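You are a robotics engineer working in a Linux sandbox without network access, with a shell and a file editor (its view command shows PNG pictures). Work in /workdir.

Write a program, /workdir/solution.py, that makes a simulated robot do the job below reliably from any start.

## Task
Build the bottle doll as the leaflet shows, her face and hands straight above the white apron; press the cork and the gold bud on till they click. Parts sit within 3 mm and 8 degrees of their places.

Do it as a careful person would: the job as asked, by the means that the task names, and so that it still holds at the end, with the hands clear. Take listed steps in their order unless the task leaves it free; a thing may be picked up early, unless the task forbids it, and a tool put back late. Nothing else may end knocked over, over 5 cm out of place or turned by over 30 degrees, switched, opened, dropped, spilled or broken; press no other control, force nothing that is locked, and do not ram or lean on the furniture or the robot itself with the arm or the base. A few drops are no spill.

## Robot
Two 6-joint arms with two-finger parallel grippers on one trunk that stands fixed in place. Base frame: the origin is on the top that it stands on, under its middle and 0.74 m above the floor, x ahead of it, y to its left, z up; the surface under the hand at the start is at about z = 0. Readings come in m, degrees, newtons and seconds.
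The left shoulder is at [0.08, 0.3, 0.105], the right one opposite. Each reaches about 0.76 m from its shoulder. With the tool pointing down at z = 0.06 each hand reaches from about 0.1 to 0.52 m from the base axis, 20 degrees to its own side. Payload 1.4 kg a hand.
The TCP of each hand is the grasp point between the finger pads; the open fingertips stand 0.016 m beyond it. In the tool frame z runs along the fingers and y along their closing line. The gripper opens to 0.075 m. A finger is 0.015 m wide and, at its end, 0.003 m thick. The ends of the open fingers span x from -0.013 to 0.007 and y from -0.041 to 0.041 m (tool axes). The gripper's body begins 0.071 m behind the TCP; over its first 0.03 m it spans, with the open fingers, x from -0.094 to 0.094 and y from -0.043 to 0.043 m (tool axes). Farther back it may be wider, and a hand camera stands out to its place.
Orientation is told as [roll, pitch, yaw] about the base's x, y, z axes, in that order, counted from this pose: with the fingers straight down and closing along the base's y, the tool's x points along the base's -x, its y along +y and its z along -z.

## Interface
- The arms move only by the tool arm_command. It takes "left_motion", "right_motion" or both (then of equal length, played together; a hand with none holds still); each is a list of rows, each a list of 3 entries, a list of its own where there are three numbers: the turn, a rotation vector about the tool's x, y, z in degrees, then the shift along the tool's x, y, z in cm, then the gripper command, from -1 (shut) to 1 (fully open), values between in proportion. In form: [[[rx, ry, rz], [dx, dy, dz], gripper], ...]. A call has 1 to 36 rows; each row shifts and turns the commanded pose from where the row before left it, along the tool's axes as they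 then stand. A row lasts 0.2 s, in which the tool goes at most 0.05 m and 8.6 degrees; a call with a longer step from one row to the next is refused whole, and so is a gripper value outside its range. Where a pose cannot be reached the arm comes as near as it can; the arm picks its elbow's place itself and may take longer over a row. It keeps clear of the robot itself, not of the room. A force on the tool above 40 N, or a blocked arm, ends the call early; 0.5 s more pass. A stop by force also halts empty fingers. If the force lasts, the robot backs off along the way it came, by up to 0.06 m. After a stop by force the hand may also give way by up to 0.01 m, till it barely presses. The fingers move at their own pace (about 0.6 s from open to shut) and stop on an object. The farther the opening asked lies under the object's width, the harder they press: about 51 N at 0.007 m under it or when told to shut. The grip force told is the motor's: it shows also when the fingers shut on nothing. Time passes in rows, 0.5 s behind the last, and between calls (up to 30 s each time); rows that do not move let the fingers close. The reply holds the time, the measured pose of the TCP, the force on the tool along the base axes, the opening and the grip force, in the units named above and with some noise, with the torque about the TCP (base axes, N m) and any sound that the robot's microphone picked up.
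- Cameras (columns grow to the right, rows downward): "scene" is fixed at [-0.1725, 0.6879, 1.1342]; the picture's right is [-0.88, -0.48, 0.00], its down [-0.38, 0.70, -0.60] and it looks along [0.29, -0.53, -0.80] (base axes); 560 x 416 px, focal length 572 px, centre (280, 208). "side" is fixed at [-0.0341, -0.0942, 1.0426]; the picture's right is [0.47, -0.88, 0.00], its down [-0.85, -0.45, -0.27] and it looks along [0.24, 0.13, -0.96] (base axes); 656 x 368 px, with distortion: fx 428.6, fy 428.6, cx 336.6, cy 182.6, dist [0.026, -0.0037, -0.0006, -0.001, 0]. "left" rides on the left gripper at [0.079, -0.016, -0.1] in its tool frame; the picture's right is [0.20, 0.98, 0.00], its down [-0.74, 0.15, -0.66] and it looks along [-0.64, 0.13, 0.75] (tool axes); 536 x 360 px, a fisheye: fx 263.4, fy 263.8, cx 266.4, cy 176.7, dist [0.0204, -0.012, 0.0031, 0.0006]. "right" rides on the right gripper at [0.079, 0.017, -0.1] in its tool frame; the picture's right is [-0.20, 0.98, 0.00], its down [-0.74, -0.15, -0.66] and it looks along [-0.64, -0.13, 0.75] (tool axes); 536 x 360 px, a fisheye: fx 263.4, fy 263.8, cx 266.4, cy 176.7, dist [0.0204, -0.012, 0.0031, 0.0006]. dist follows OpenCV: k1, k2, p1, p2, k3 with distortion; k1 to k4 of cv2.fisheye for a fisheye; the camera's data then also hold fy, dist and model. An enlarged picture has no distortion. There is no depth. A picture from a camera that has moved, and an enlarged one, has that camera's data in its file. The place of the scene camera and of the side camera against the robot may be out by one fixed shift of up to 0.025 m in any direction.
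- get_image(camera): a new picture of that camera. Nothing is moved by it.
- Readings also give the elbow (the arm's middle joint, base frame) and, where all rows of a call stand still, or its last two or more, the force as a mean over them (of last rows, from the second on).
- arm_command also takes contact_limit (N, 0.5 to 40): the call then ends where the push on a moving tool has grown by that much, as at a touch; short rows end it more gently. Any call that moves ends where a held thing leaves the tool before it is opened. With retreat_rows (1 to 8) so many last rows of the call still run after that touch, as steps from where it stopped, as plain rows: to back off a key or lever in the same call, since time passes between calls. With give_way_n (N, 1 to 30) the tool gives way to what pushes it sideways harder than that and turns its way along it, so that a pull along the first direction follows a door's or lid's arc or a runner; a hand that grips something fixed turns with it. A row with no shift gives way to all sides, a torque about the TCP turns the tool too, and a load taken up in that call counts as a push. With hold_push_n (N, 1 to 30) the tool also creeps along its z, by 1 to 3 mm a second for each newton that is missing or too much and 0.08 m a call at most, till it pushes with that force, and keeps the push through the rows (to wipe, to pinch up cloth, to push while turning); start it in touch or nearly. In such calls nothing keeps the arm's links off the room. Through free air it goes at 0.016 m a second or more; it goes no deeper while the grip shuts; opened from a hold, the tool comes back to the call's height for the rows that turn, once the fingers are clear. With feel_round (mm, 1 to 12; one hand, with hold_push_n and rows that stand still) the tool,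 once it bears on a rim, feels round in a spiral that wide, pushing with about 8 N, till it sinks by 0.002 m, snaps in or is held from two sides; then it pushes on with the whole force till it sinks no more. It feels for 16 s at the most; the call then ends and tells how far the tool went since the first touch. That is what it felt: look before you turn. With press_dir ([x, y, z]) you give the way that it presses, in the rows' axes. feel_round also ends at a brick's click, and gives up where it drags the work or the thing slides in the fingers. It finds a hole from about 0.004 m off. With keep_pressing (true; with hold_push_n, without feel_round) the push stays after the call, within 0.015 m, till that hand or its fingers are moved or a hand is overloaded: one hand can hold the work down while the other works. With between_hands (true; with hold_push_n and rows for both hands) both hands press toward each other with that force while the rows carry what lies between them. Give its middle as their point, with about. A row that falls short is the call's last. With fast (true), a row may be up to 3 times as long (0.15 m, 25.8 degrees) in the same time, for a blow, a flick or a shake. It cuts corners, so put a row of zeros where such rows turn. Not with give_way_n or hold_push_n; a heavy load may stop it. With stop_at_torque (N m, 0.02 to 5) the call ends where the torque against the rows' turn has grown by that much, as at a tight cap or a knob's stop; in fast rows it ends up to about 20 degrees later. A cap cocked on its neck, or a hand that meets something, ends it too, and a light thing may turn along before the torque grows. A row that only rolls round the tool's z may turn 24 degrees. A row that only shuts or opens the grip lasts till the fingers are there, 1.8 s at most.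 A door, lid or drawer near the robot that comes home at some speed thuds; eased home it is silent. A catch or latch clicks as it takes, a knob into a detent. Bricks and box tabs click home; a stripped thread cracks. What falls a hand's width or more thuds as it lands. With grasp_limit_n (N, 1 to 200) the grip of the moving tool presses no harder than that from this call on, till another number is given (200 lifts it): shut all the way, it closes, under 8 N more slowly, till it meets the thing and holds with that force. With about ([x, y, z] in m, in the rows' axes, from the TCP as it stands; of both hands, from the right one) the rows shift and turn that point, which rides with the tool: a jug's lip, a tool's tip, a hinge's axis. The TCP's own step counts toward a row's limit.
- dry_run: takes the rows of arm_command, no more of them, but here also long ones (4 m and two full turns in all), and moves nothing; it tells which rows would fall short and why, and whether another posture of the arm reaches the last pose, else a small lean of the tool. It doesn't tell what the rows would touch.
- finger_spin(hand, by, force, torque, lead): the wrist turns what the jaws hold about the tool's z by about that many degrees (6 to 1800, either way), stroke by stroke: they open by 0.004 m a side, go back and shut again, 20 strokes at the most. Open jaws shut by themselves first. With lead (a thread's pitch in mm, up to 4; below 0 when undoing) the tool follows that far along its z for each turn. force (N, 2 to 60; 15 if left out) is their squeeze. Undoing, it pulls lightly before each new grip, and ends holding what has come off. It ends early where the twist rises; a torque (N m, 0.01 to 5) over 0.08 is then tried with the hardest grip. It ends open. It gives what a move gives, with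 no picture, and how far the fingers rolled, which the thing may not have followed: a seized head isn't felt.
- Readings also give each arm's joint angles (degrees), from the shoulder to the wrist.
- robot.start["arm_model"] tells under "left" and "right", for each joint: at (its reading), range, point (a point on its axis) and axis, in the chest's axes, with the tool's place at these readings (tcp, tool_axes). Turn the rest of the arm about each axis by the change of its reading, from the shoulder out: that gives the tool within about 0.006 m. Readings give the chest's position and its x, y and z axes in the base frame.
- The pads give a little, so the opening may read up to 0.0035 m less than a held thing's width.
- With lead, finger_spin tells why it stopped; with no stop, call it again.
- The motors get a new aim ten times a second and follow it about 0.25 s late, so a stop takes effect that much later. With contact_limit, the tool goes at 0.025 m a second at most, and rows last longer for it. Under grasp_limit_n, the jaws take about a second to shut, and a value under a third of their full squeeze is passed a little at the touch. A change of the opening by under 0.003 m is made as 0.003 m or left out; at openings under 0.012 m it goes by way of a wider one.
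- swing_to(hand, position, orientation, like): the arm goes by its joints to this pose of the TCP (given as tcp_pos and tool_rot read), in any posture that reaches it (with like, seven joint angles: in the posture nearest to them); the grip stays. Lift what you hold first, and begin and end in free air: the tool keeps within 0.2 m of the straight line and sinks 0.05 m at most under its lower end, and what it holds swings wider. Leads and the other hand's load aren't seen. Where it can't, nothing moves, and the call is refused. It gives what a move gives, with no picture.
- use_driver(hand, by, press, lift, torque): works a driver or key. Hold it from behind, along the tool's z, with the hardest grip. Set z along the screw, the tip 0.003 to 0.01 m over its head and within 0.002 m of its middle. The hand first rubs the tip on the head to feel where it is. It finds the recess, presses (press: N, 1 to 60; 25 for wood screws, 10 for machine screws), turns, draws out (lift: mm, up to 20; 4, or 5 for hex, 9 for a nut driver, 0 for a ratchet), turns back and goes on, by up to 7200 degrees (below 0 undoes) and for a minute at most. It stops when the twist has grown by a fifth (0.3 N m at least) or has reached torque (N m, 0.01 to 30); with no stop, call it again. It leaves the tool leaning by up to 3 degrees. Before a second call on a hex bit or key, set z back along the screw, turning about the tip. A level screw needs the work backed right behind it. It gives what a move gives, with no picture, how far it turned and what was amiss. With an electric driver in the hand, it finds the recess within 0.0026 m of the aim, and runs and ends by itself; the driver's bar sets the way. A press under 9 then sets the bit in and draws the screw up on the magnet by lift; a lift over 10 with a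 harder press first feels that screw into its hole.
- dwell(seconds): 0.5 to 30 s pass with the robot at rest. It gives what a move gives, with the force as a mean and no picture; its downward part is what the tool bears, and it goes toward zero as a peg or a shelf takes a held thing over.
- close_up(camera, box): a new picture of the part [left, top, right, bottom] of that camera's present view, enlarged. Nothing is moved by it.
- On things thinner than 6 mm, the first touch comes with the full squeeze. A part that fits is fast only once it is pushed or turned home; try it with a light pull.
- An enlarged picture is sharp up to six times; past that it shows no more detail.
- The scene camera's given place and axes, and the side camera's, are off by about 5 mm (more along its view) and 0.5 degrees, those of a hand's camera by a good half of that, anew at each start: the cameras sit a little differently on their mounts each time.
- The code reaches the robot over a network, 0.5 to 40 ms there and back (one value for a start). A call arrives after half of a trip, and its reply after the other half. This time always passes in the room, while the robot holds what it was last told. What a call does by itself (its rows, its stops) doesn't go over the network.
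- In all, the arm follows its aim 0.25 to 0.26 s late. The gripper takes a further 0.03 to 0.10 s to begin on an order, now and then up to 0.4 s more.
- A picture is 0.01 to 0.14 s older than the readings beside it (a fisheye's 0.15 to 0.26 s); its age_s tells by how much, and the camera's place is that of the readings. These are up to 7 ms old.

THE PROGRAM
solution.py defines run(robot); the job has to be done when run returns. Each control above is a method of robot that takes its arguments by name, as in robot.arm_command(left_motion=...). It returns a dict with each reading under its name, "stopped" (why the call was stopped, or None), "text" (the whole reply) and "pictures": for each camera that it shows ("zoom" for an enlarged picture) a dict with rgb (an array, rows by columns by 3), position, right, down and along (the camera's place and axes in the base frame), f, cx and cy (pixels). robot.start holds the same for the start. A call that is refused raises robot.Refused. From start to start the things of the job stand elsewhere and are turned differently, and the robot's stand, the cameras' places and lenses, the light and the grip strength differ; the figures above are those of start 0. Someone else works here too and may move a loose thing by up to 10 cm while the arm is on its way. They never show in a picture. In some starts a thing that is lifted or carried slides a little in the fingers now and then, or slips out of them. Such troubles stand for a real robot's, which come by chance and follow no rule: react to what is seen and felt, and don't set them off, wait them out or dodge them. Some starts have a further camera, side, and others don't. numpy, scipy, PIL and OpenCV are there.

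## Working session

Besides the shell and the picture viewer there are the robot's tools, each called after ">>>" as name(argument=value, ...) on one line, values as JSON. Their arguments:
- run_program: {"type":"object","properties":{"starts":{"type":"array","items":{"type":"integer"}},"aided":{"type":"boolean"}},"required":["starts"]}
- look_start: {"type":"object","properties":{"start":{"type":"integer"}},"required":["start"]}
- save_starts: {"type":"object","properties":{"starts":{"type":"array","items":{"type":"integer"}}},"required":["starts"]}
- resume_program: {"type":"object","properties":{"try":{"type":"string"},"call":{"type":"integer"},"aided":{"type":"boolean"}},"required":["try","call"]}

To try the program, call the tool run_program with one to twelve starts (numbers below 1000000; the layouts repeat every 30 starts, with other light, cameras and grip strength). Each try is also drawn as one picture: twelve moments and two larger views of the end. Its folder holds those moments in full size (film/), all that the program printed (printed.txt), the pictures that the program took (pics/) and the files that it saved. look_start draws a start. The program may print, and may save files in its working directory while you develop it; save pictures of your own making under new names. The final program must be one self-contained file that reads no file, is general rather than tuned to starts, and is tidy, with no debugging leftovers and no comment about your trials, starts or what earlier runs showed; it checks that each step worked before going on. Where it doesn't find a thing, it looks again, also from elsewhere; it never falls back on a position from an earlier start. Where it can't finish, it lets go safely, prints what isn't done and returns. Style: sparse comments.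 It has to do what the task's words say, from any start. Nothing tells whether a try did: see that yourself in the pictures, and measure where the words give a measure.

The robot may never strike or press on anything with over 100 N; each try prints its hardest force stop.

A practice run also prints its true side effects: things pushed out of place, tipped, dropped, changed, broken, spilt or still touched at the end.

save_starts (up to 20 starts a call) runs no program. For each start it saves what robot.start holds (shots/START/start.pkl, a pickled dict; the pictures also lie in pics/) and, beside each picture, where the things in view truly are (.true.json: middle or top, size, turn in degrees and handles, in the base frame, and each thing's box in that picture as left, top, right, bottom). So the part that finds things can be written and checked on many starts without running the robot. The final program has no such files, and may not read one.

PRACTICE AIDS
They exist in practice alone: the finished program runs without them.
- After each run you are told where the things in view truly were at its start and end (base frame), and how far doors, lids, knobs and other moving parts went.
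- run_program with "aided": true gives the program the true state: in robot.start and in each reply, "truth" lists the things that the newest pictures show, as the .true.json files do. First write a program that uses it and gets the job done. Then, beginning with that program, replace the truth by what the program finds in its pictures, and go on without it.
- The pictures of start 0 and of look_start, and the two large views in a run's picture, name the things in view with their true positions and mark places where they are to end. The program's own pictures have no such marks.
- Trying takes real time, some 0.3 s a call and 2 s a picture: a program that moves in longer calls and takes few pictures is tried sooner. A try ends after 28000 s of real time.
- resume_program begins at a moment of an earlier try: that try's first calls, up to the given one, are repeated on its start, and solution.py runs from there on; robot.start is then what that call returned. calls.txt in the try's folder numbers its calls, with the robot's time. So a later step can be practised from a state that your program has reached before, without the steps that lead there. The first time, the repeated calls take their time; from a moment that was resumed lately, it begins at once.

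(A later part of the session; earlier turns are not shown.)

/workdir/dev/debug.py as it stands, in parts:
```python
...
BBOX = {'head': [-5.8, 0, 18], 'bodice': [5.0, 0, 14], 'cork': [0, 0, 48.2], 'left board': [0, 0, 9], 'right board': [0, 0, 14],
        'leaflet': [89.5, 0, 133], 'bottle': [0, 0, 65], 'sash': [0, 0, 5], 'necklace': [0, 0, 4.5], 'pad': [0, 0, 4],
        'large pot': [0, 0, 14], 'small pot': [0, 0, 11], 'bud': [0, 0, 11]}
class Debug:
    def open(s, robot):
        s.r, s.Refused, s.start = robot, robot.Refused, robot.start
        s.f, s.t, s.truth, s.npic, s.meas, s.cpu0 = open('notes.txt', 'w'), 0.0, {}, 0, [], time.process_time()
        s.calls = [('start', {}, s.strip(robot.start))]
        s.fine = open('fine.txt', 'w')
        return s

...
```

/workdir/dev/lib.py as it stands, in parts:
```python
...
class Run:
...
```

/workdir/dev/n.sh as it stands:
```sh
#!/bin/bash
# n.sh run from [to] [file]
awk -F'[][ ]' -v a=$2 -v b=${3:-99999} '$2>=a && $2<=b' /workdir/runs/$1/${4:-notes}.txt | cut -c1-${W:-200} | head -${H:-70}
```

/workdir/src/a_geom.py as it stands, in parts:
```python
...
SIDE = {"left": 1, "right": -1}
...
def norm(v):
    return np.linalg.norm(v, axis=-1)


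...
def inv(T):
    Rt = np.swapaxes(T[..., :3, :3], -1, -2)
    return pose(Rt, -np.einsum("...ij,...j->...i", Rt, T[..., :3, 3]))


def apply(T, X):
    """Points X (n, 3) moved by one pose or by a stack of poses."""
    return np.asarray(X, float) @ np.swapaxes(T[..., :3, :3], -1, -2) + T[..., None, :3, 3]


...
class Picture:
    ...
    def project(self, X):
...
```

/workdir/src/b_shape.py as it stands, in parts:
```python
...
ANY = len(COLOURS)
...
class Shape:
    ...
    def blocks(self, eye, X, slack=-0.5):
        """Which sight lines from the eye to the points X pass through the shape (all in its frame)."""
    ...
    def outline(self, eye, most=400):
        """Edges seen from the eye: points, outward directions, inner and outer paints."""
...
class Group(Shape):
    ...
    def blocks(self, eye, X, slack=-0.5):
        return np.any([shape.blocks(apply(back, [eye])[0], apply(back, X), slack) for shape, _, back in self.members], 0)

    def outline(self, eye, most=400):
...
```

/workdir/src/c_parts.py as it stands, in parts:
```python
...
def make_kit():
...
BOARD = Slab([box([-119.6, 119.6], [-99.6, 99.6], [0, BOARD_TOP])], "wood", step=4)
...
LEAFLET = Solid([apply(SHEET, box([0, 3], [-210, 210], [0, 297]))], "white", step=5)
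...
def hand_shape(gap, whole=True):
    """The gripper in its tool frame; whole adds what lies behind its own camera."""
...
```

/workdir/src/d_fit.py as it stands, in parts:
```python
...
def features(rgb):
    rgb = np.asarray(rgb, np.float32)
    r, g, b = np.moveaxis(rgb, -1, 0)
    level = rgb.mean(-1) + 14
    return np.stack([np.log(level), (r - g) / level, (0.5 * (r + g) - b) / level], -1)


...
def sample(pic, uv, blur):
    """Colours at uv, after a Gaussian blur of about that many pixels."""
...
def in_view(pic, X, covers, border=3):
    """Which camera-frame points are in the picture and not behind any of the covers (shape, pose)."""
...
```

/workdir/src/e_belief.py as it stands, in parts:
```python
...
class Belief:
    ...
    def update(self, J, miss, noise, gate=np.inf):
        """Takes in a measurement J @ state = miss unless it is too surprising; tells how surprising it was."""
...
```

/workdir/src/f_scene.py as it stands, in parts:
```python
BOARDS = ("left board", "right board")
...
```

View /tmp/a.png

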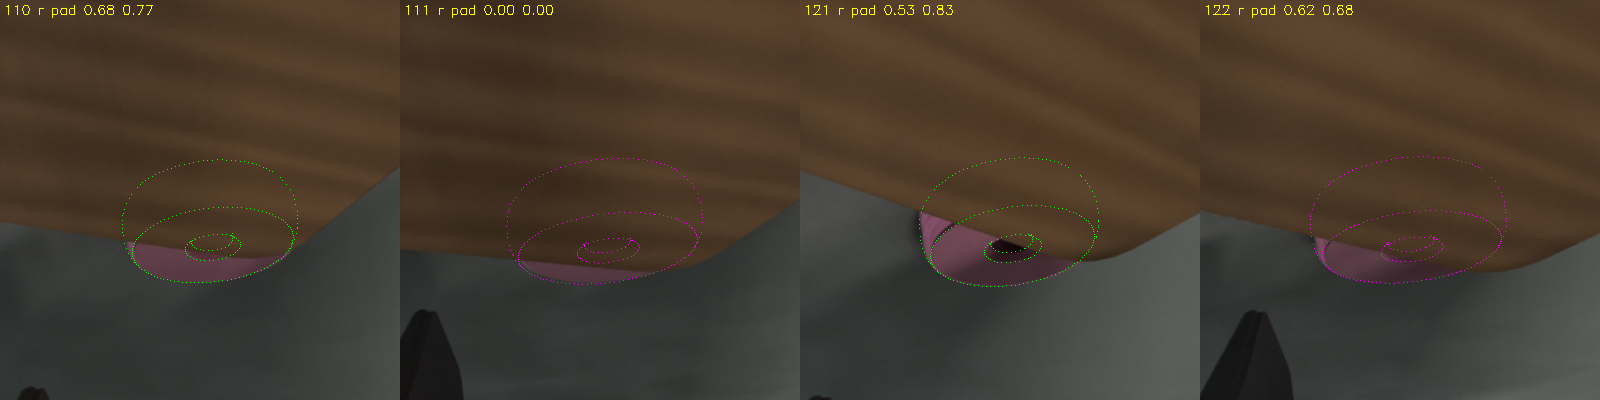

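```bash
cd /workdir && sed -n '/^class Patch/,/^def lookalikes/p' src/i_find.py; sed -n '/def candidates/,/def guesses/p' src/i_find.py; sed -n '/^def paint_score/,$p' src/d_fit.py; C=4 S=400 python3 dev/show.py 015_start65 15 30 41 42
```

```text
class Patch:
    """An enlarged picture boiled down to how much each spot speaks for each paint, and for an edge of each slant."""

    def __init__(self, pic, shape, distance, covers):
        self.pic, self.shape = pic, shape
        self.cell = max(1.2, shape.radius / 22) * pic.f[0] / distance
        uv = np.stack(np.meshgrid(*(np.arange(0, n, self.cell) for n in pic.size)), -1)
        F = features(sample(pic, uv, 0.35 * self.cell))
        free = in_view(pic, (distance - 0.3 * shape.radius) * pic.rays(uv.reshape(-1, 2)), covers, 0).reshape(F.shape[:2])
        like = np.array([likeness(F, paint) ** 0.5 for paint in range(ANY + 1)])
        for plain in (norm(F[..., 1:]) < 0.2, like[colour("wood")] > 0.7):
            if (plain & free).mean() > 0.2:
                like = like * (1 - 0.6 * np.exp(-0.5 * norm((F - np.median(F[plain & free], 0)) / [0.3, 0.06, 0.07]) ** 2))
        like[ANY] = like[[paint for paint in np.unique(shape.paint) if paint != ANY]].max(0)
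        dx, dy = (CONTRAST * (features(sample(pic, uv + d, 0.2 * self.cell)) - features(sample(pic, uv - d, 0.2 * self.cell)))
                  for d in 0.55 * self.cell * np.eye(2))
        energy = norm(dx) ** 2 + norm(dy) ** 2 + 0.1 ** 2
        edges = [(norm(dx * np.cos(a) + dy * np.sin(a)) ** 2 / energy) ** 2 for a in np.arange(8) * np.pi / 8]
        edges = [cv2.GaussianBlur(cv2.dilate(edge.astype(np.float32), np.ones((3, 3))), (0, 0), 0.7) for edge in edges]
        edges = [edge - 0.6 * cv2.blur(edge, (11, 11)) for edge in edges]
        self.evidence = (np.concatenate([like - 0.42, edges]) * free).astype(np.float32)

    def slide(self, poses, most, edges=3.0):
        """Each pose shifted across the picture to where it covers most evidence, and how much that is."""
        shape, skin, rim = self.shape, self.shape.skin[:260], 2 * most + 2
        padded = np.pad(self.evidence, ((0, 0), (rim, rim), (rim, rim)))
        windows = np.lib.stride_tricks.sliding_window_view(padded, (2 * most + 1,) * 2, (1, 2))
        covered, moved = [], []
        for T, eye in zip(poses, unit(inv(poses)[:, :3, 3] - shape.middle)):
            X = apply(T, shape.V[skin])
            area = -np.sum(unit(X) * (shape.N[skin] @ T[:3, :3].T), -1)
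            E, m = outline_from(shape, tuple(np.round(4 * eye)))
            uv = self.pic.project(np.vstack([X[area > 0], apply(T, E)]))
            slant = np.round(bearing(m @ T[:3, :3].T) * 8 / np.pi).astype(int) % 8
            u, v = np.clip(np.round(uv / self.cell).astype(int) + rim - most, 0, np.array(windows.shape[2:0:-1]) - 1).T
            weights = np.r_[4 * area[area > 0] / len(skin), np.full(len(E), edges / len(E))].astype(np.float32)
            total = np.tensordot(weights, windows[np.r_[shape.paint[skin][area > 0], ANY + 1 + slant], v, u], 1)
            shift = (np.array(np.unravel_index(total.argmax(), total.shape))[::-1] - most) * self.cell
            centre = apply(T, [shape.middle])[0]
            covered.append(total.max())
            moved.append(shifted(T, self.pic.rays(self.pic.project(centre) + shift) * norm(centre) - centre))
        return np.array(covered), np.array(moved)


def lookalikes(part, T, up):
    def candidates(self, name):
        """Spots where the wide pictures show a patch of the part's colour, the likeliest first."""
        scene, part = self.scene, self.scene.kit[name]
        ground = scene.support(GROUND)
        radius = {"bottle": 28, "cork": 11}.get(name, part.width / 2) / CELL
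        alike, shown = 0, 0.25
        for F, w in self.from_above(ground + (45 if name == "bottle" else min(part.centre[2], 12))):
            like = np.max([likeness(F, colour(paint)) for paint in part.paints], 0) ** 0.5
            for plain in ((w > 0) & (ground > 0), (w > 0) & (ground == 0)):
                if plain.sum() > 200:
                    like = like * (1 - np.exp(-0.5 * norm((F - np.median(F[plain], 0)) / [0.45, 0.07, 0.08]) ** 2))
            alike, shown = alike + like * w, shown + w
        alike, k = alike / shown, np.arange(-int(radius) - 7, int(radius) + 8)
        r, quarter = np.hypot(k[:, None], k), np.arctan2(k[:, None], k) // (np.pi / 2) % 4
        around = np.max([mean_under(alike, (r > radius + 2.5) & (r < radius + 7) & (quarter == i)) for i in range(4)], 0)
        score = mean_under(alike, r < 0.85 * radius) - 0.8 * around
        for known in scene.things():
            if known in scene.kit and known != name and scene.holder(known) == "table":
                score[norm(GROUND[..., :2] - scene.centre(known)[:2]) < scene.kit[known].width / 2 + 3] = 0
        for foot, size in [(foot_of(side), 95) for side in SIDE] + [(0 * EZ, 120)]:
            score[norm(GROUND[..., :2] - foot[:2]) < size] = 0
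        spots = []
        while len(spots) < 4 and score.max() > 0.03:
            at = np.unravel_index(score.argmax(), score.shape)
            spots.append(GROUND[at] + ground[at] * EZ)
            DBG.note("candidate", name, spots[-1], score[at])  #D
            score[norm(GROUND - GROUND[at]) < 30] = 0
        return spots

    def guesses(self, patch, camera, part, R, spot, resting):
def paint_score(shape, pic, T, covers=(), most=500):
    """How well the picture's colours agree with the shape's paints at pose T."""
    X, paint = shape.facing(inv(T)[:3, 3], most)
    X = apply(T, X)
    seen = in_view(pic, X, covers) & (paint != ANY)
    if seen.sum() < 8:
        return 0.0
    F = features(sample(pic, pic.project(X[seen])[None], 1.4))[0]
    return float(np.sqrt(likeness(F, paint[seen])).mean())
```

View /tmp/a.png

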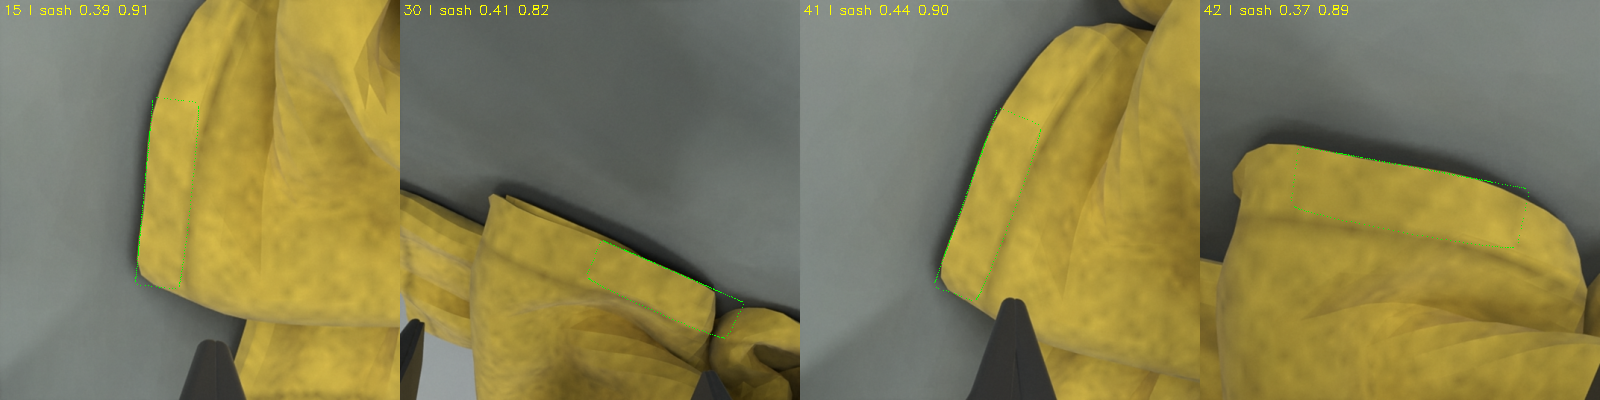

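```bash
cd /workdir && sed -n '1,/^class Fit/p' src/d_fit.py | head -70; grep -n "def outline" -A22 src/b_shape.py | head -60; sed -n 1,30p src/i_find.py; sed -n '/def from_above/,/def balance/p' src/i_find.py | head -30
```

```text
# ---------------------------------------------------------------- fitting shapes to pictures

def features(rgb):
    rgb = np.asarray(rgb, np.float32)
    r, g, b = np.moveaxis(rgb, -1, 0)
    level = rgb.mean(-1) + 14
    return np.stack([np.log(level), (r - g) / level, (0.5 * (r + g) - b) / level], -1)


PAINTS = np.array(list(COLOURS.values()) + [(5, 0.1, 0.1, 99, 99, 99)], np.float32)
HUES = unit(PAINTS[:, 1:3]).astype(np.float32)
CONTRAST = np.array([0.7, 1.0, 1.0], np.float32)


def likeness(F, paint):
    p, hue = PAINTS[paint], HUES[paint]
    level, a, b = np.moveaxis(F - p[..., :3], -1, 0)
    along, across = a * hue[..., 0] + b * hue[..., 1], b * hue[..., 0] - a * hue[..., 1]
    return np.exp(-0.5 * ((level / p[..., 3]) ** 2 + (along / p[..., 4]) ** 2 + (across / p[..., 5]) ** 2))


def sample(pic, uv, blur):
    """Colours at uv, after a Gaussian blur of about that many pixels."""
    level = int(np.clip(np.round(np.log2(max(blur, 0.1) / 0.7)), 0, 4))
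    cache = pic.__dict__.setdefault("blurred", {})
    if level not in cache:
        cache[level] = cv2.GaussianBlur(pic.rgb.astype(np.float32) * pic.gain, (0, 0), 0.7 * 2 ** level)
    uv = np.clip(uv, -9999, 9999).astype(np.float32)
    return cv2.remap(cache[level], uv[..., 0], uv[..., 1], cv2.INTER_LINEAR, borderMode=cv2.BORDER_REPLICATE)


def in_view(pic, X, covers, border=3):
    """Which camera-frame points are in the picture and not behind any of the covers (shape, pose)."""
    seen = pic.holds(pic.project(X), border) & (X[:, 2] > 10)
    for shape, T in covers:
        back = inv(T)
        i = np.flatnonzero(seen)
        seen[i] = ~shape.blocks(back[:3, 3], apply(back, X[i]), 1.5 if isinstance(shape, Solid) else 0.7)
    return seen


def edge_candidates(pic, X, m, inner, outer, reach):
    """Offsets along m at which the picture shows an edge like the expected one, and their weights."""
    here = pic.project(X)
    per_mm = pic.project(X + 0.1 * m) * 10 - here * 10
    scale = norm(per_mm)
    step = np.maximum(reach / 10, 0.7 / scale)
    k = np.arange(-13, 14)
    uv = here[:, None] + per_mm[:, None] * (step[:, None] * k)[..., None]
    rgb = sample(pic, uv, 0.5 * np.median(step * scale))
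    F = features(rgb)
    slope = norm(rgb[:, 2:] - rgb[:, :-2])
    before, peak, after = slope[:, 1:-3], slope[:, 2:-2], slope[:, 3:-1]
    shift = np.clip(0.5 * (before - after) / np.minimum(before + after - 2 * peak, -1e-3), -0.5, 0.5)
    contrast = norm((F[:, 5:-1] - F[:, 1:-5]) * CONTRAST)
    inside = np.maximum(likeness(F[:, 1:-5], inner[:, None]), likeness(F[:, :-6], inner[:, None]))
    known = (outer != ANY)[:, None]
    beyond = np.where(known, np.maximum(likeness(F[:, 5:-1], outer[:, None]), likeness(F[:, 6:], outer[:, None])), 1)
    weight = contrast ** 2 / (contrast ** 2 + 0.12 ** 2) * (0.08 + 0.92 * np.sqrt(inside)) * (0.08 + 0.92 * np.sqrt(beyond))
    wrong_way = (inner != outer)[:, None] & (inner != ANY)[:, None]
    wrong_way = wrong_way & (likeness(F[:, 5:-1], inner[:, None]) > 1.5 * inside + 0.05)
    weight *= (peak >= before) & (peak > after) & pic.holds(uv[:, 3:-3], 2)
    return (k[3:-3] + shift) * step[:, None], weight * np.where(wrong_way, 0.3, 1), 1 / scale


class Fit:
174:    def outline(self, eye, most=400):
175-        """Edges seen from the eye: points, outward directions, inner and outer paints."""
176-        g = np.einsum("ij,ij->i", self.N, self.V - eye)
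177-        i, j = self.links[(g[self.links[:, 0]] < 0) != (g[self.links[:, 1]] < 0)].T
178-        s = (g[i] / (g[i] - g[j]))[:, None]
179-        X, m = self.V[i] + s * (self.V[j] - self.V[i]), unit(self.N[i] + s * (self.N[j] - self.N[i]))
180-        even = np.unique(np.round(X / self.step) @ [1, 1e3, 1e6], return_index=True)[1]
181-        limb = X[even], m[even], self.paint[i[even]], np.full(len(even), ANY)
182-        X, m, inner, outer = (np.concatenate(pair) for pair in zip(limb, facing_creases(self.creases, eye)))
183-        keep = shuffled(len(X))[:most]
184-        keep = keep[~self.blocks(eye, X[keep])]
185-        return X[keep], m[keep], inner[keep], outer[keep]
186-
187-    def facing(self, eye, most=400):
188-        """Surface points seen from the eye, with their paints."""
189-        i = self.skin[:most]
190-        i = i[np.sum(self.N[i] * unit(eye - self.V[i]), -1) > 0.25]
191-        i = i[~self.blocks(eye, self.V[i])]
192-        return self.V[i], self.paint[i]
193-
194-
195-class Group(Shape):
196-    """Shapes, each with its pose, that are fitted as one."""
--
214:    def outline(self, eye, most=400):
215-        edges, share = [], 1.5 * most / sum(shape.radius for shape, _, _ in self.members)
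216-        for shape, T, back in self.members:
217-            X, m, inner, outer = shape.outline(apply(back, [eye])[0], int(share * shape.radius) + 1)
218-            edges.append((apply(T, X), m @ T[:3, :3].T, inner, outer))
219-        X, m, inner, outer = map(np.concatenate, zip(*edges))
220-        keep = ~self.blocks(eye, X)
221-        return X[keep], m[keep], inner[keep], outer[keep]
222-
223-
224-class Solid:
225-    """Convex blocks, each given by its corners; the edges of the first so many are used in fitting."""
226-
227-    def __init__(self, blocks, paint, edged=None, step=1.5, padding=None):
228-        self.padding = np.array(padding or [0] * len(blocks), float)[:len(blocks)]
229-        hulls = [ConvexHull(corners) for corners in blocks]
230-        self.planes = [np.unique(h.equations.round(5), axis=0) for h in hulls]
231-        self.V = np.vstack([h.points[h.vertices] for h in hulls])
232-        self.V_padding = np.repeat(self.padding, [len(h.vertices) for h in hulls])
233-        self.middle = (self.V.min(0) + self.V.max(0)) / 2
234-        self.radius, self.paint = norm(self.V - self.middle).max(), colour(paint)
235-        creases = [np.zeros((0, 17))]
236-        for h in hulls[:edged]:
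--
259:    def outline(self, eye, most=400):
260-        X, m, inner, outer = facing_creases(self.creases, eye)
261-        keep = np.flatnonzero((outer == ANY) & ~self.blocks(eye, eye + 3 * (X + 0.4 * m - eye), 0))
262-        keep = keep[shuffled(len(keep))[:most]]
263-        return X[keep], m[keep], inner[keep], outer[keep]
264-
265-
266-class Slab(Solid):
267-    """One block, fitted by all its edges; only its top has a known colour."""
268-
269:    def outline(self, eye, most=400):
270-        creases = self.creases[::1 + len(self.creases) // (2 * most)].copy()


# ---------------------------------------------------------------- finding things

CELL = 4.0
GROUND = np.stack(np.meshgrid(spaced(92, 640, CELL), spaced(-600, 560, CELL), [0.0], indexing="ij"), -1)[:, :, 0]
TABLE_RGB = np.array([131.0, 135.5, 132.0])
CORK_HOLE = np.array([65.0, -45.0, BOARD_TOP])


def mean_under(image, mask):
    return cv2.filter2D(image.astype(np.float32), -1, (mask / mask.sum()).astype(np.float32), borderType=cv2.BORDER_CONSTANT)


@lru_cache(maxsize=None)
def attitudes(part):
    """Rotations that sample all the ways a part may lie."""
    step = min(20 * DEG, 9 / part.shape.radius)
    tilts = [0, 20, 40, 60, 78, 94, 113, 135, 157, 180][:6 if part.flips else None] if part.shape.radius < 50 else [0, 93]
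    axes = [rotz(a) @ rot(t * DEG * EY) @ EZ for t in tilts
            for a in np.linspace(0, 2 * np.pi, 1 + int(2 * np.pi * np.sin(t * DEG) / step), endpoint=False)]
    return (swing(EZ, np.array(axes))[:, None] @ rotz(spaced(0, 336 * part.faces, 24) * DEG)).reshape(-1, 3, 3)


def uncovered(pic, covers):
    """A mask of the picture that is 1 where none of the covers is in the way."""
    uv = np.stack(np.meshgrid(*(np.arange(2, n, 4) for n in pic.size)), -1)
    rays = pic.rays(uv.reshape(-1, 2))
    free = in_view(pic, 900 * rays, covers, 0) & (rays[:, 2] > 0.45)
    return cv2.erode(cv2.resize(free.reshape(uv.shape[:2]).astype(np.uint8), tuple(pic.size.tolist())), np.ones((7, 7), np.uint8))
    def from_above(self, height):
        """For each wide picture: the ground's colour features, and a weight for how well it shows them."""
        X = GROUND + np.multiply.outer(height, EZ)
        return [(lookup(pic, pic.F, X), (lookup(pic, pic.free, X) > 0.99) * np.clip(unit(pic.pose[:3, 3] - X)[..., 2] / 0.35 - 1, 0, 1))
                for pic in self.pictures]

    def spot_fixtures(self):
        self.review()
        self.spot_boards()
        doubt = self.scene.P.copy()
        for _ in range(2):
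            self.scene.P = doubt.copy()
            for side in SIDE:
                self.measure_board(side, side + " board")
        for side in SIDE:
            self.measure_board(side, other(side) + " board")
        self.review()
        if "leaflet" not in self.scene.parent:
            self.spot_leaflet()
            self.review()

    def spot_boards(self):
        maps = self.from_above(BOARD_TOP)
        wood = sum((np.sqrt(likeness(F, colour("wood"))) - 0.35) * w for F, w in maps) / (sum(w for _, w in maps) + 0.3)
        k = spaced(-180, 180, CELL)
        offsets, yaws = np.stack(np.meshgrid(k, k, [0], indexing="ij"), -1)[:, :, 0], spaced(-45, 45, 3) * DEG
        beyond = [(np.abs(offsets @ rotz(yaw))[..., :2] - BOARD.V.max(0)[:2]).max(-1) for yaw in yaws]
        scores = np.array([mean_under(wood, b < 0) - 0.3 * mean_under(wood, (b > 0) & (b < 20)) for b in beyond])
        for name, sign in zip(BOARDS, (1, -1)):
            yaw, i, j = np.unravel_index(np.argmax(scores * (sign * GROUND[..., 1] > 0)), scores.shape)
```

```bash
cd /workdir && cat >> src/d_fit.py <<'EOF'


def spill(shape, pic, T, covers):
    """The share of a shape's outline at pose T across which the picture's colour just goes on."""
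    X, m, _, outer = shape.outline(inv(T)[:3, 3], 200)
    inside, beyond = apply(T, X - 1.5 * m), apply(T, X + 2.5 * m)
    rim = (outer == ANY) & ~shape.blocks(inv(T)[:3, 3], apply(inv(T), 2 * beyond)) & in_view(pic, beyond, covers)
    F = features(sample(pic, pic.project(np.array([inside, beyond])), 1.4))
    return np.sum(rim & (norm((F[0] - F[1]) / [0.5, 0.1, 0.16]) < 1)) / max(rim.sum(), 1)
EOF
cat > dev/spill.py <<'EOF'
exec(open('/workdir/dev/lib.py').read())
kit=make_kit();from collections import defaultdict
shapes={n:p.shape for n,p in kit.items()};shapes.update({BOARDS[0]:BOARD,BOARDS[1]:BOARD,'leaflet':LEAFLET})
res=defaultdict(list)
for d in sorted(glob.glob('runs/01[3-5]*')):
    if not os.path.exists(d+'/log.pkl'): continue
    r=Run(d)
    for m in r.meas:
        n,t=m['name'],m['truth']
        if n not in kit or not np.array_equal(m['M'],m['T']) or not m['seen']: continue
        pic=r.pic(m['pic']);pic.gain=m['gain']
        cov=[(shapes[k],P) if k not in SIDE else (hand_shape(round(m['gap'][k]),k!=m['side']),P) for k,P in m['poses'].items() if k!=n]
        s=spill(shapes[n],pic,m['T'],cov)
        ok=t is not None and norm(apply(m['camera']@m['T'],[BBOX[n]])[0]-1000*np.array(t['centre']))<20
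        res[n,ok].append((round(s,2),d[5:],m['pic']))
for k in sorted(res): print(k,len(res[k]),'median',np.median([x[0] for x in res[k]]),sorted(res[k])[::-1][:3] if k[1] else res[k])
EOF
python3 dev/spill.py | sed 's/np.float64//g'
```

```text
('bodice', np.True_) 33 median 0.06 [((0.33), '014_start71', 41), ((0.17), '014_start70', 16), ((0.16), '015_start66', 42)]
('bottle', np.True_) 36 median 0.025 [((0.21), '014_start76', 85), ((0.19), '014_start70', 13), ((0.18), '015_start88', 13)]
('bud', np.True_) 39 median 0.0 [((0.04), '015_start66', 199), ((0.0), '015_start88', 23), ((0.0), '015_start87', 194)]
('cork', np.False_) 2 median 0.34 [((0.55), '014_start60', 96), ((0.13), '014_start60', 98)]
('cork', np.True_) 1 median 0.36 [((0.36), '014_start60', 100)]
('head', np.True_) 27 median 0.16 [((0.41), '015_start66', 18), ((0.35), '015_start67', 18), ((0.3), '015_start87', 18)]
('large pot', np.True_) 27 median 0.0 [((0.07), '014_start71', 20), ((0.05), '014_start76', 20), ((0.05), '014_start70', 20)]
('necklace', np.True_) 28 median 0.0 [((0.07), '014_start63', 17), ((0.04), '014_start84', 17), ((0.03), '015_start87', 17)]
('pad', np.True_) 29 median 0.0 [((0.06), '015_start64', 120), ((0.05), '015_start87', 19), ((0.05), '015_start72', 21)]
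('sash', np.False_) 4 median 0.34 [((0.36), '015_start65', 15), ((0.34), '015_start65', 30), ((0.31), '015_start65', 41), ((0.34), '015_start72', 39)]
('sash', np.True_) 29 median 0.0 [((0.22), '014_start62', 29), ((0.04), '014_start71', 15), ((0.03), '015_start65', 52)]
('small pot', np.True_) 28 median 0.0 [((0.1), '014_start62', 136), ((0.06), '015_start72', 23), ((0.05), '015_start77', 21)]
```

```bash
cd /workdir && W=200 H=60 dev/n.sh 015_start77 462 520 fine | grep -v "reply" | cut -c1-170 | head -48; W=200 H=60 dev/n.sh 015_start80 400 430 fine | grep -v "reply" | cut -c1-170 | head -32
```

```text
[462 687s c147]    see p127 r small pot sc 0.39 n 213 pt 0.81 su 0.4 d 0.5 0.6 off[-1.4 -1.4  1.5] tilt 114.0/113
[462 687s c147] held small pot [-0.6  0.1 -0.1  0.1  0.5 -0.1] off[-1.4 -1.4  1.5] tilt 114.0/113
[464 690s c147]    see p128 l cork sc 0.49 n 265 pt 0.86 su 1.6 d 1.0 0.6 off[-0.2  1.2  0.3] tilt 0.8/1
[467 699s c149]    see p129 r small pot sc 0.30 n 215 pt 0.67 su 0.4 d 0.2 0.2 off[-0.9  0.3 -1.2] tilt 1.0/1
[467 699s c150]    see p129 r cork sc 0.34 n 51 pt 0.72 su 1.3 d 1.0 0.4 off[-0.3  1.2  0.3] tilt 0.8/1
[467 699s c150]    see p129 r large pot sc 0.40 n 232 pt 0.66 su 1.2 d 1.0 0.1 off[ 0.5  1.3 -0.3] tilt 1.0/1
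[468 699s c150]    see p130 l small pot sc 0.45 n 62 pt 0.00 su -1.0 UNSEEN d 1.1 0.4 off[-0.9  0.5 -1.8] tilt 1.0/1
[468 699s c150]    see p130 l cork sc 0.64 n 69 pt 0.84 su 1.4 d 0.8 0.2 off[-0.3  1.1  0.3] tilt 0.9/1
[468 699s c150]    see p130 l large pot sc 0.50 n 308 pt 0.76 su 0.6 d 1.1 0.3 off[ 0.5  1.2 -0.3] tilt 0.9/1
[471 703s c151]    see p131 r small pot sc 0.28 n 201 pt 0.64 su 0.3 d 0.2 0.4 off[-1.   0.8 -1.6] tilt 0.9/1
[471 703s c151]    see p131 r cork sc 0.31 n 45 pt 0.61 su 1.3 d 0.5 0.3 off[-0.2  1.2  0.3] tilt 0.9/1
[471 703s c151]    see p131 r large pot sc 0.37 n 224 pt 0.65 su 0.8 d 0.6 0.1 off[ 0.6  1.2 -0.2] tilt 1.0/1
[472 703s c151]    see p132 l small pot sc 0.53 n 115 pt 0.83 su 1.1 d 1.7 0.2 off[-0.5  1.4 -0.4] tilt 0.7/1
[472 703s c151]    see p132 l cork sc 0.61 n 70 pt 0.83 su 2.0 d 0.7 0.1 off[-0.2  1.3  0.3] tilt 1.0/1
[472 703s c151]    see p132 l large pot sc 0.50 n 303 pt 0.75 su 1.6 d 1.2 0.2 off[ 0.5  1.4 -0.2] tilt 1.0/1
[478 710s c151] aligned small pot watched True [  0.1  -0.1 242.4] lag [0.2 1.1 3.3] off[-0.7  0.6 -0.5] tilt 0.8/1 | off[ 0.3  1.6 -0.1] tilt 0.4/0 dyaw 0.9
[479 711s c151] lower 239.6 2.6 [-0.2  0.7] lag [0.9 0.7 0.9] [0.1, 0.7, -3.3] 30.700000000000003
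[480 712s c151] lower 236.6 2.2 [-0.6 -0.2] lag [-0.3  0.7 -1.1] [-0.2, -0.5, 0.6] 30.700000000000003
[481 714s c152] lower 233.6 3.3 [-0.5  0.5] lag [-0.4  0.6 -4.1] [-0.7, 0.0, 1.3] 30.700000000000003
[482 715s c152] lower 231.5 4.8 [-0.   0.3] lag [-0.6  0.9 -8.5] [0.0, 0.6, 1.2] 30.700000000000003
[483 715s c152]    see p133 r small pot sc 0.27 n 187 pt 0.61 su 1.4 d 1.7 0.4 off[-0.4  1.1 -1. ] tilt 0.5/1
[483 715s c152] SETBACK the small pot sticks
[487 721s c153]    see p134 l cork sc 0.53 n 272 pt 0.84 su 1.1 d 1.1 1.0 off[0.2 1.1 0.3] tilt 1.1/1
[489 724s c154]    see p135 r small pot sc 0.27 n 217 pt 0.66 su 0.6 d 0.7 0.3 off[-0.4  1.  -0.9] tilt 1.2/1
[489 724s c154]    see p135 r cork sc 0.46 n 49 pt 0.59 su 0.8 d 0.6 0.1 off[-0.   1.3  0.3] tilt 1.1/1
[489 724s c154]    see p135 r large pot sc 0.40 n 228 pt 0.64 su 1.1 d 1.2 0.2 off[ 0.7  1.3 -0.1] tilt 1.1/1
[490 724s c154]    see p136 l small pot sc 0.51 n 124 pt 0.82 su 1.4 d 1.4 1.7 off[-0.1  1.4 -0.3] tilt 0.6/1
[490 724s c154]    see p136 l cork sc 0.70 n 72 pt 0.85 su 1.5 d 0.5 0.2 off[-0.1  1.   0.3] tilt 1.1/1
[490 724s c155]    see p136 l large pot sc 0.52 n 309 pt 0.80 su 0.8 d 1.0 0.1 off[ 0.6  1.  -0.2] tilt 1.0/1
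[493 727s c155]    see p137 r small pot sc 0.28 n 199 pt 0.65 su 1.0 d 1.3 0.6 off[-0.2  1.7 -0.4] tilt 1.1/1
[493 727s c155]    see p137 r cork sc 0.39 n 46 pt 0.51 su 1.5 d 0.3 0.3 off[-0.2  1.1  0.3] tilt 1.1/1
[493 727s c156]    see p137 r large pot sc 0.38 n 225 pt 0.64 su 0.6 d 0.6 0.2 off[ 0.5  1.1 -0.1] tilt 1.1/1
[494 727s c156]    see p138 l small pot sc 0.58 n 169 pt 0.84 su 0.4 d 0.2 0.4 off[-0.   1.6 -0.3] tilt 1.1/1
[494 727s c156]    see p138 l cork sc 0.63 n 72 pt 0.83 su 1.7 d 0.2 0.2 off[-0.2  1.   0.3] tilt 1.1/1
[494 727s c156]    see p138 l large pot sc 0.52 n 310 pt 0.79 su 0.6 d 0.8 0.1 off[ 0.4  1.  -0.2] tilt 1.1/1
[500 735s c156] aligned small pot watched True [  0.1   0.  240.7] lag [-1.   0.7  3.1] off[ 0.4  0.3 -0.2] tilt 1.2/1 | off[ 0.2  1.3 -0.1] tilt 0.3/0 dyaw 1.7
[501 736s c156] lower 237.9 3.4 [ 0.4 -0. ] lag [-0.7  1.1 -0.2] [1.0, 0.3, 0.4] 30.700000000000003
[502 737s c156] lower 234.9 2.2 [ 0.2 -0.6] lag [-0.7  1.3 -2.2] [-0.7, -1.0, 0.8] 30.700000000000003
[503 738s c156] lower 231.9 4.7 [-0.4 -0.6] lag [-0.6  0.7 -6.7] [-0.4, -0.6, 0.8] 30.700000000000003
[504 738s c157]    see p139 r small pot sc 0.26 n 187 pt 0.60 su 1.4 d 1.6 0.4 off[ 0.2  0.8 -0.6] tilt 1.1/1
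[504 738s c157] SETBACK the small pot sticks
[508 745s c158]    see p140 l cork sc 0.54 n 242 pt 0.81 su 0.8 d 0.6 0.6 off[-0.   1.5  0.3] tilt 1.2/1
[510 748s c159]    see p141 r small pot sc 0.34 n 213 pt 0.70 su 0.7 d 0.9 0.4 off[ 0.1  0.9 -0.5] tilt 1.0/1
[510 748s c159]    see p141 r cork sc 0.57 n 50 pt 0.77 su 0.8 d 0.6 0.1 off[0.2 1.2 0.3] tilt 1.1/1
[510 748s c159]    see p141 r large pot sc 0.44 n 228 pt 0.73 su 0.9 d 1.2 0.2 off[ 0.7  1.1 -0.2] tilt 1.1/1
[511 748s c159]    see p142 l small pot sc 0.50 n 128 pt 0.83 su 0.4 d 0.6 0.4 off[ 0.1  1.2 -0.5] tilt 0.9/1
[511 748s c159]    see p142 l cork sc 0.65 n 69 pt 0.85 su 0.7 d 0.5 0.1 off[0.1 1.1 0.3] tilt 1.2/1
[511 748s c160]    see p142 l large pot sc 0.51 n 315 pt 0.81 su 0.7 d 1.3 0.0 off[ 0.8  1.2 -0.2] tilt 1.1/1
[400 606s c139]    see p114 l large pot sc 0.46 n 80 pt 0.63 su 0.3 d 0.3 0.4 off[ 2.2 -0.8 -0.9] tilt 0.4/0
[400 606s c139]    see p114 l cork sc 0.61 n 115 pt 0.79 su 2.5 d 0.9 0.5 off[ 2.8 -0.5  0.5] tilt 0.1/0
[400 606s c139]    see p114 l pad sc 0.56 n 195 pt 0.90 su 0.8 d 0.6 0.4 off[ 2.9  0.4 -0.3] tilt 0.2/0
[405 611s c140]    see p115 r large pot sc 0.32 n 251 pt 0.63 su 0.3 d 0.2 0.2 off[ 2.2 -0.8 -0.8] tilt 0.2/0
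[405 611s c140]    see p115 r cork sc 0.76 n 109 pt 0.83 su 1.2 d 0.5 0.2 off[ 2.8 -0.5  0.5] tilt 0.2/0
[405 611s c140]    see p115 r pad sc 0.60 n 142 pt 0.93 su 0.7 d 0.5 0.5 off[ 2.9  0.5 -0.3] tilt 0.2/0
[406 611s c140]    see p116 l large pot sc 0.49 n 83 pt 0.67 su 0.4 d 0.3 0.3 off[ 2.1 -0.6 -0.7] tilt 0.3/0
[406 611s c140]    see p116 l cork sc 0.65 n 102 pt 0.80 su 1.0 d 0.8 0.4 off[ 2.9 -0.4  0.5] tilt 0.2/0
[406 611s c141]    see p116 l pad sc 0.57 n 197 pt 0.91 su 0.5 d 0.5 0.3 off[ 3.   0.5 -0.3] tilt 0.2/0
[407 613s c141] aligned large pot watched True [  0.3  -0.  242. ] lag [ 0.4 -0.3  1.1] off[ 1.9 -0.6 -0.7] tilt 0.4/1 | off[2.9 1.  0.1] tilt 0.2/0 dyaw 1.8
[408 614s c141] lower 239.2 0.7 [-0.4 -0.1] lag [ 0.8 -1.1  0.7] [0.1, -1.3, 1.7] 40.800000000000004
[409 615s c141] lower 236.2 0.5 [-0.6 -0.1] lag [-0.2 -1.1  0.4] [-0.1, 0.7, 1.5] 40.800000000000004
[410 616s c141] lower 233.2 3.6 [-0.8  1.2] lag [ 0.2 -1.4 -2.9] [0.2, 0.6, 1.6] 40.800000000000004
[411 617s c141] lower 231.5 3.9 [-0.8  0.2] lag [-0.5 -1.4 -6.5] [0.3, -1.4, -0.8] 40.800000000000004
[412 617s c141]    see p117 r large pot sc 0.30 n 228 pt 0.66 su 0.4 d 0.4 0.2 off[ 2.7 -1.1 -0.6] tilt 0.5/0
[412 617s c141] SETBACK the large pot sticks
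[416 623s c142]    see p118 l cork sc 0.48 n 314 pt 0.82 su 1.6 d 1.4 0.9 off[3.2 0.8 0.5] tilt 0.1/0
[419 627s c143]    see p119 r large pot sc 0.32 n 256 pt 0.66 su 0.2 d 0.1 0.1 off[ 2.5 -1.  -1. ] tilt 0.3/0
[419 627s c143]    see p119 r cork sc 0.76 n 110 pt 0.84 su 1.5 d 0.8 0.2 off[3.  0.9 0.5] tilt 0.1/0
[419 627s c143]    see p119 r pad sc 0.59 n 103 pt 0.89 su 1.0 d 1.0 0.6 off[ 2.9  0.5 -0.3] tilt 0.1/0
[420 627s c143]    see p120 l large pot sc 0.58 n 159 pt 0.76 su 0.7 d 0.5 0.8 off[ 2.7 -0.8 -0.7] tilt 0.4/0
[420 627s c143]    see p120 l cork sc 0.68 n 116 pt 0.86 su 1.6 d 0.9 0.5 off[3.  0.6 0.5] tilt 0.1/0
[420 627s c144]    see p120 l pad sc 0.57 n 214 pt 0.90 su 1.6 d 1.4 0.5 off[ 3.2  0.4 -0.2] tilt 0.1/0
[420 627s c144] SETBACK the large pot has shifted in the fingers
[423 630s c144]    see p121 l cork sc 0.48 n 310 pt 0.84 su 1.5 d 1.1 0.3 off[3.1 0.5 0.5] tilt 0.1/0
[425 631s c145]    see p122 r large pot sc 0.33 n 251 pt 0.64 su 0.4 d 0.2 0.4 off[ 2.8 -1.1  0.1] tilt 0.3/0
[425 631s c145]    see p122 r cork sc 0.74 n 110 pt 0.83 su 1.2 d 0.4 0.2 off[3.  0.5 0.5] tilt 0.2/0
[425 631s c145]    see p122 r pad sc 0.59 n 120 pt 0.87 su 1.2 d 0.5 0.4 off[ 3.   0.5 -0.2] tilt 0.1/0
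[426 631s c145]    see p123 l large pot sc 0.59 n 136 pt 0.75 su 0.7 d 0.4 0.7 off[ 2.8 -1.   0.3] tilt 0.6/0
[426 631s c145]    see p123 l cork sc 0.69 n 116 pt 0.86 su 1.3 d 0.6 0.5 off[3.  0.6 0.5] tilt 0.2/0
[426 631s c145]    see p123 l pad sc 0.57 n 209 pt 0.89 su 1.7 d 1.5 0.4 off[ 3.   0.4 -0.2] tilt 0.1/0
[429 635s c146]    see p124 r large pot sc 0.33 n 249 pt 0.66 su 0.5 d 0.0 0.6 off[ 2.8 -0.7 -0.5] tilt 0.7/1
```

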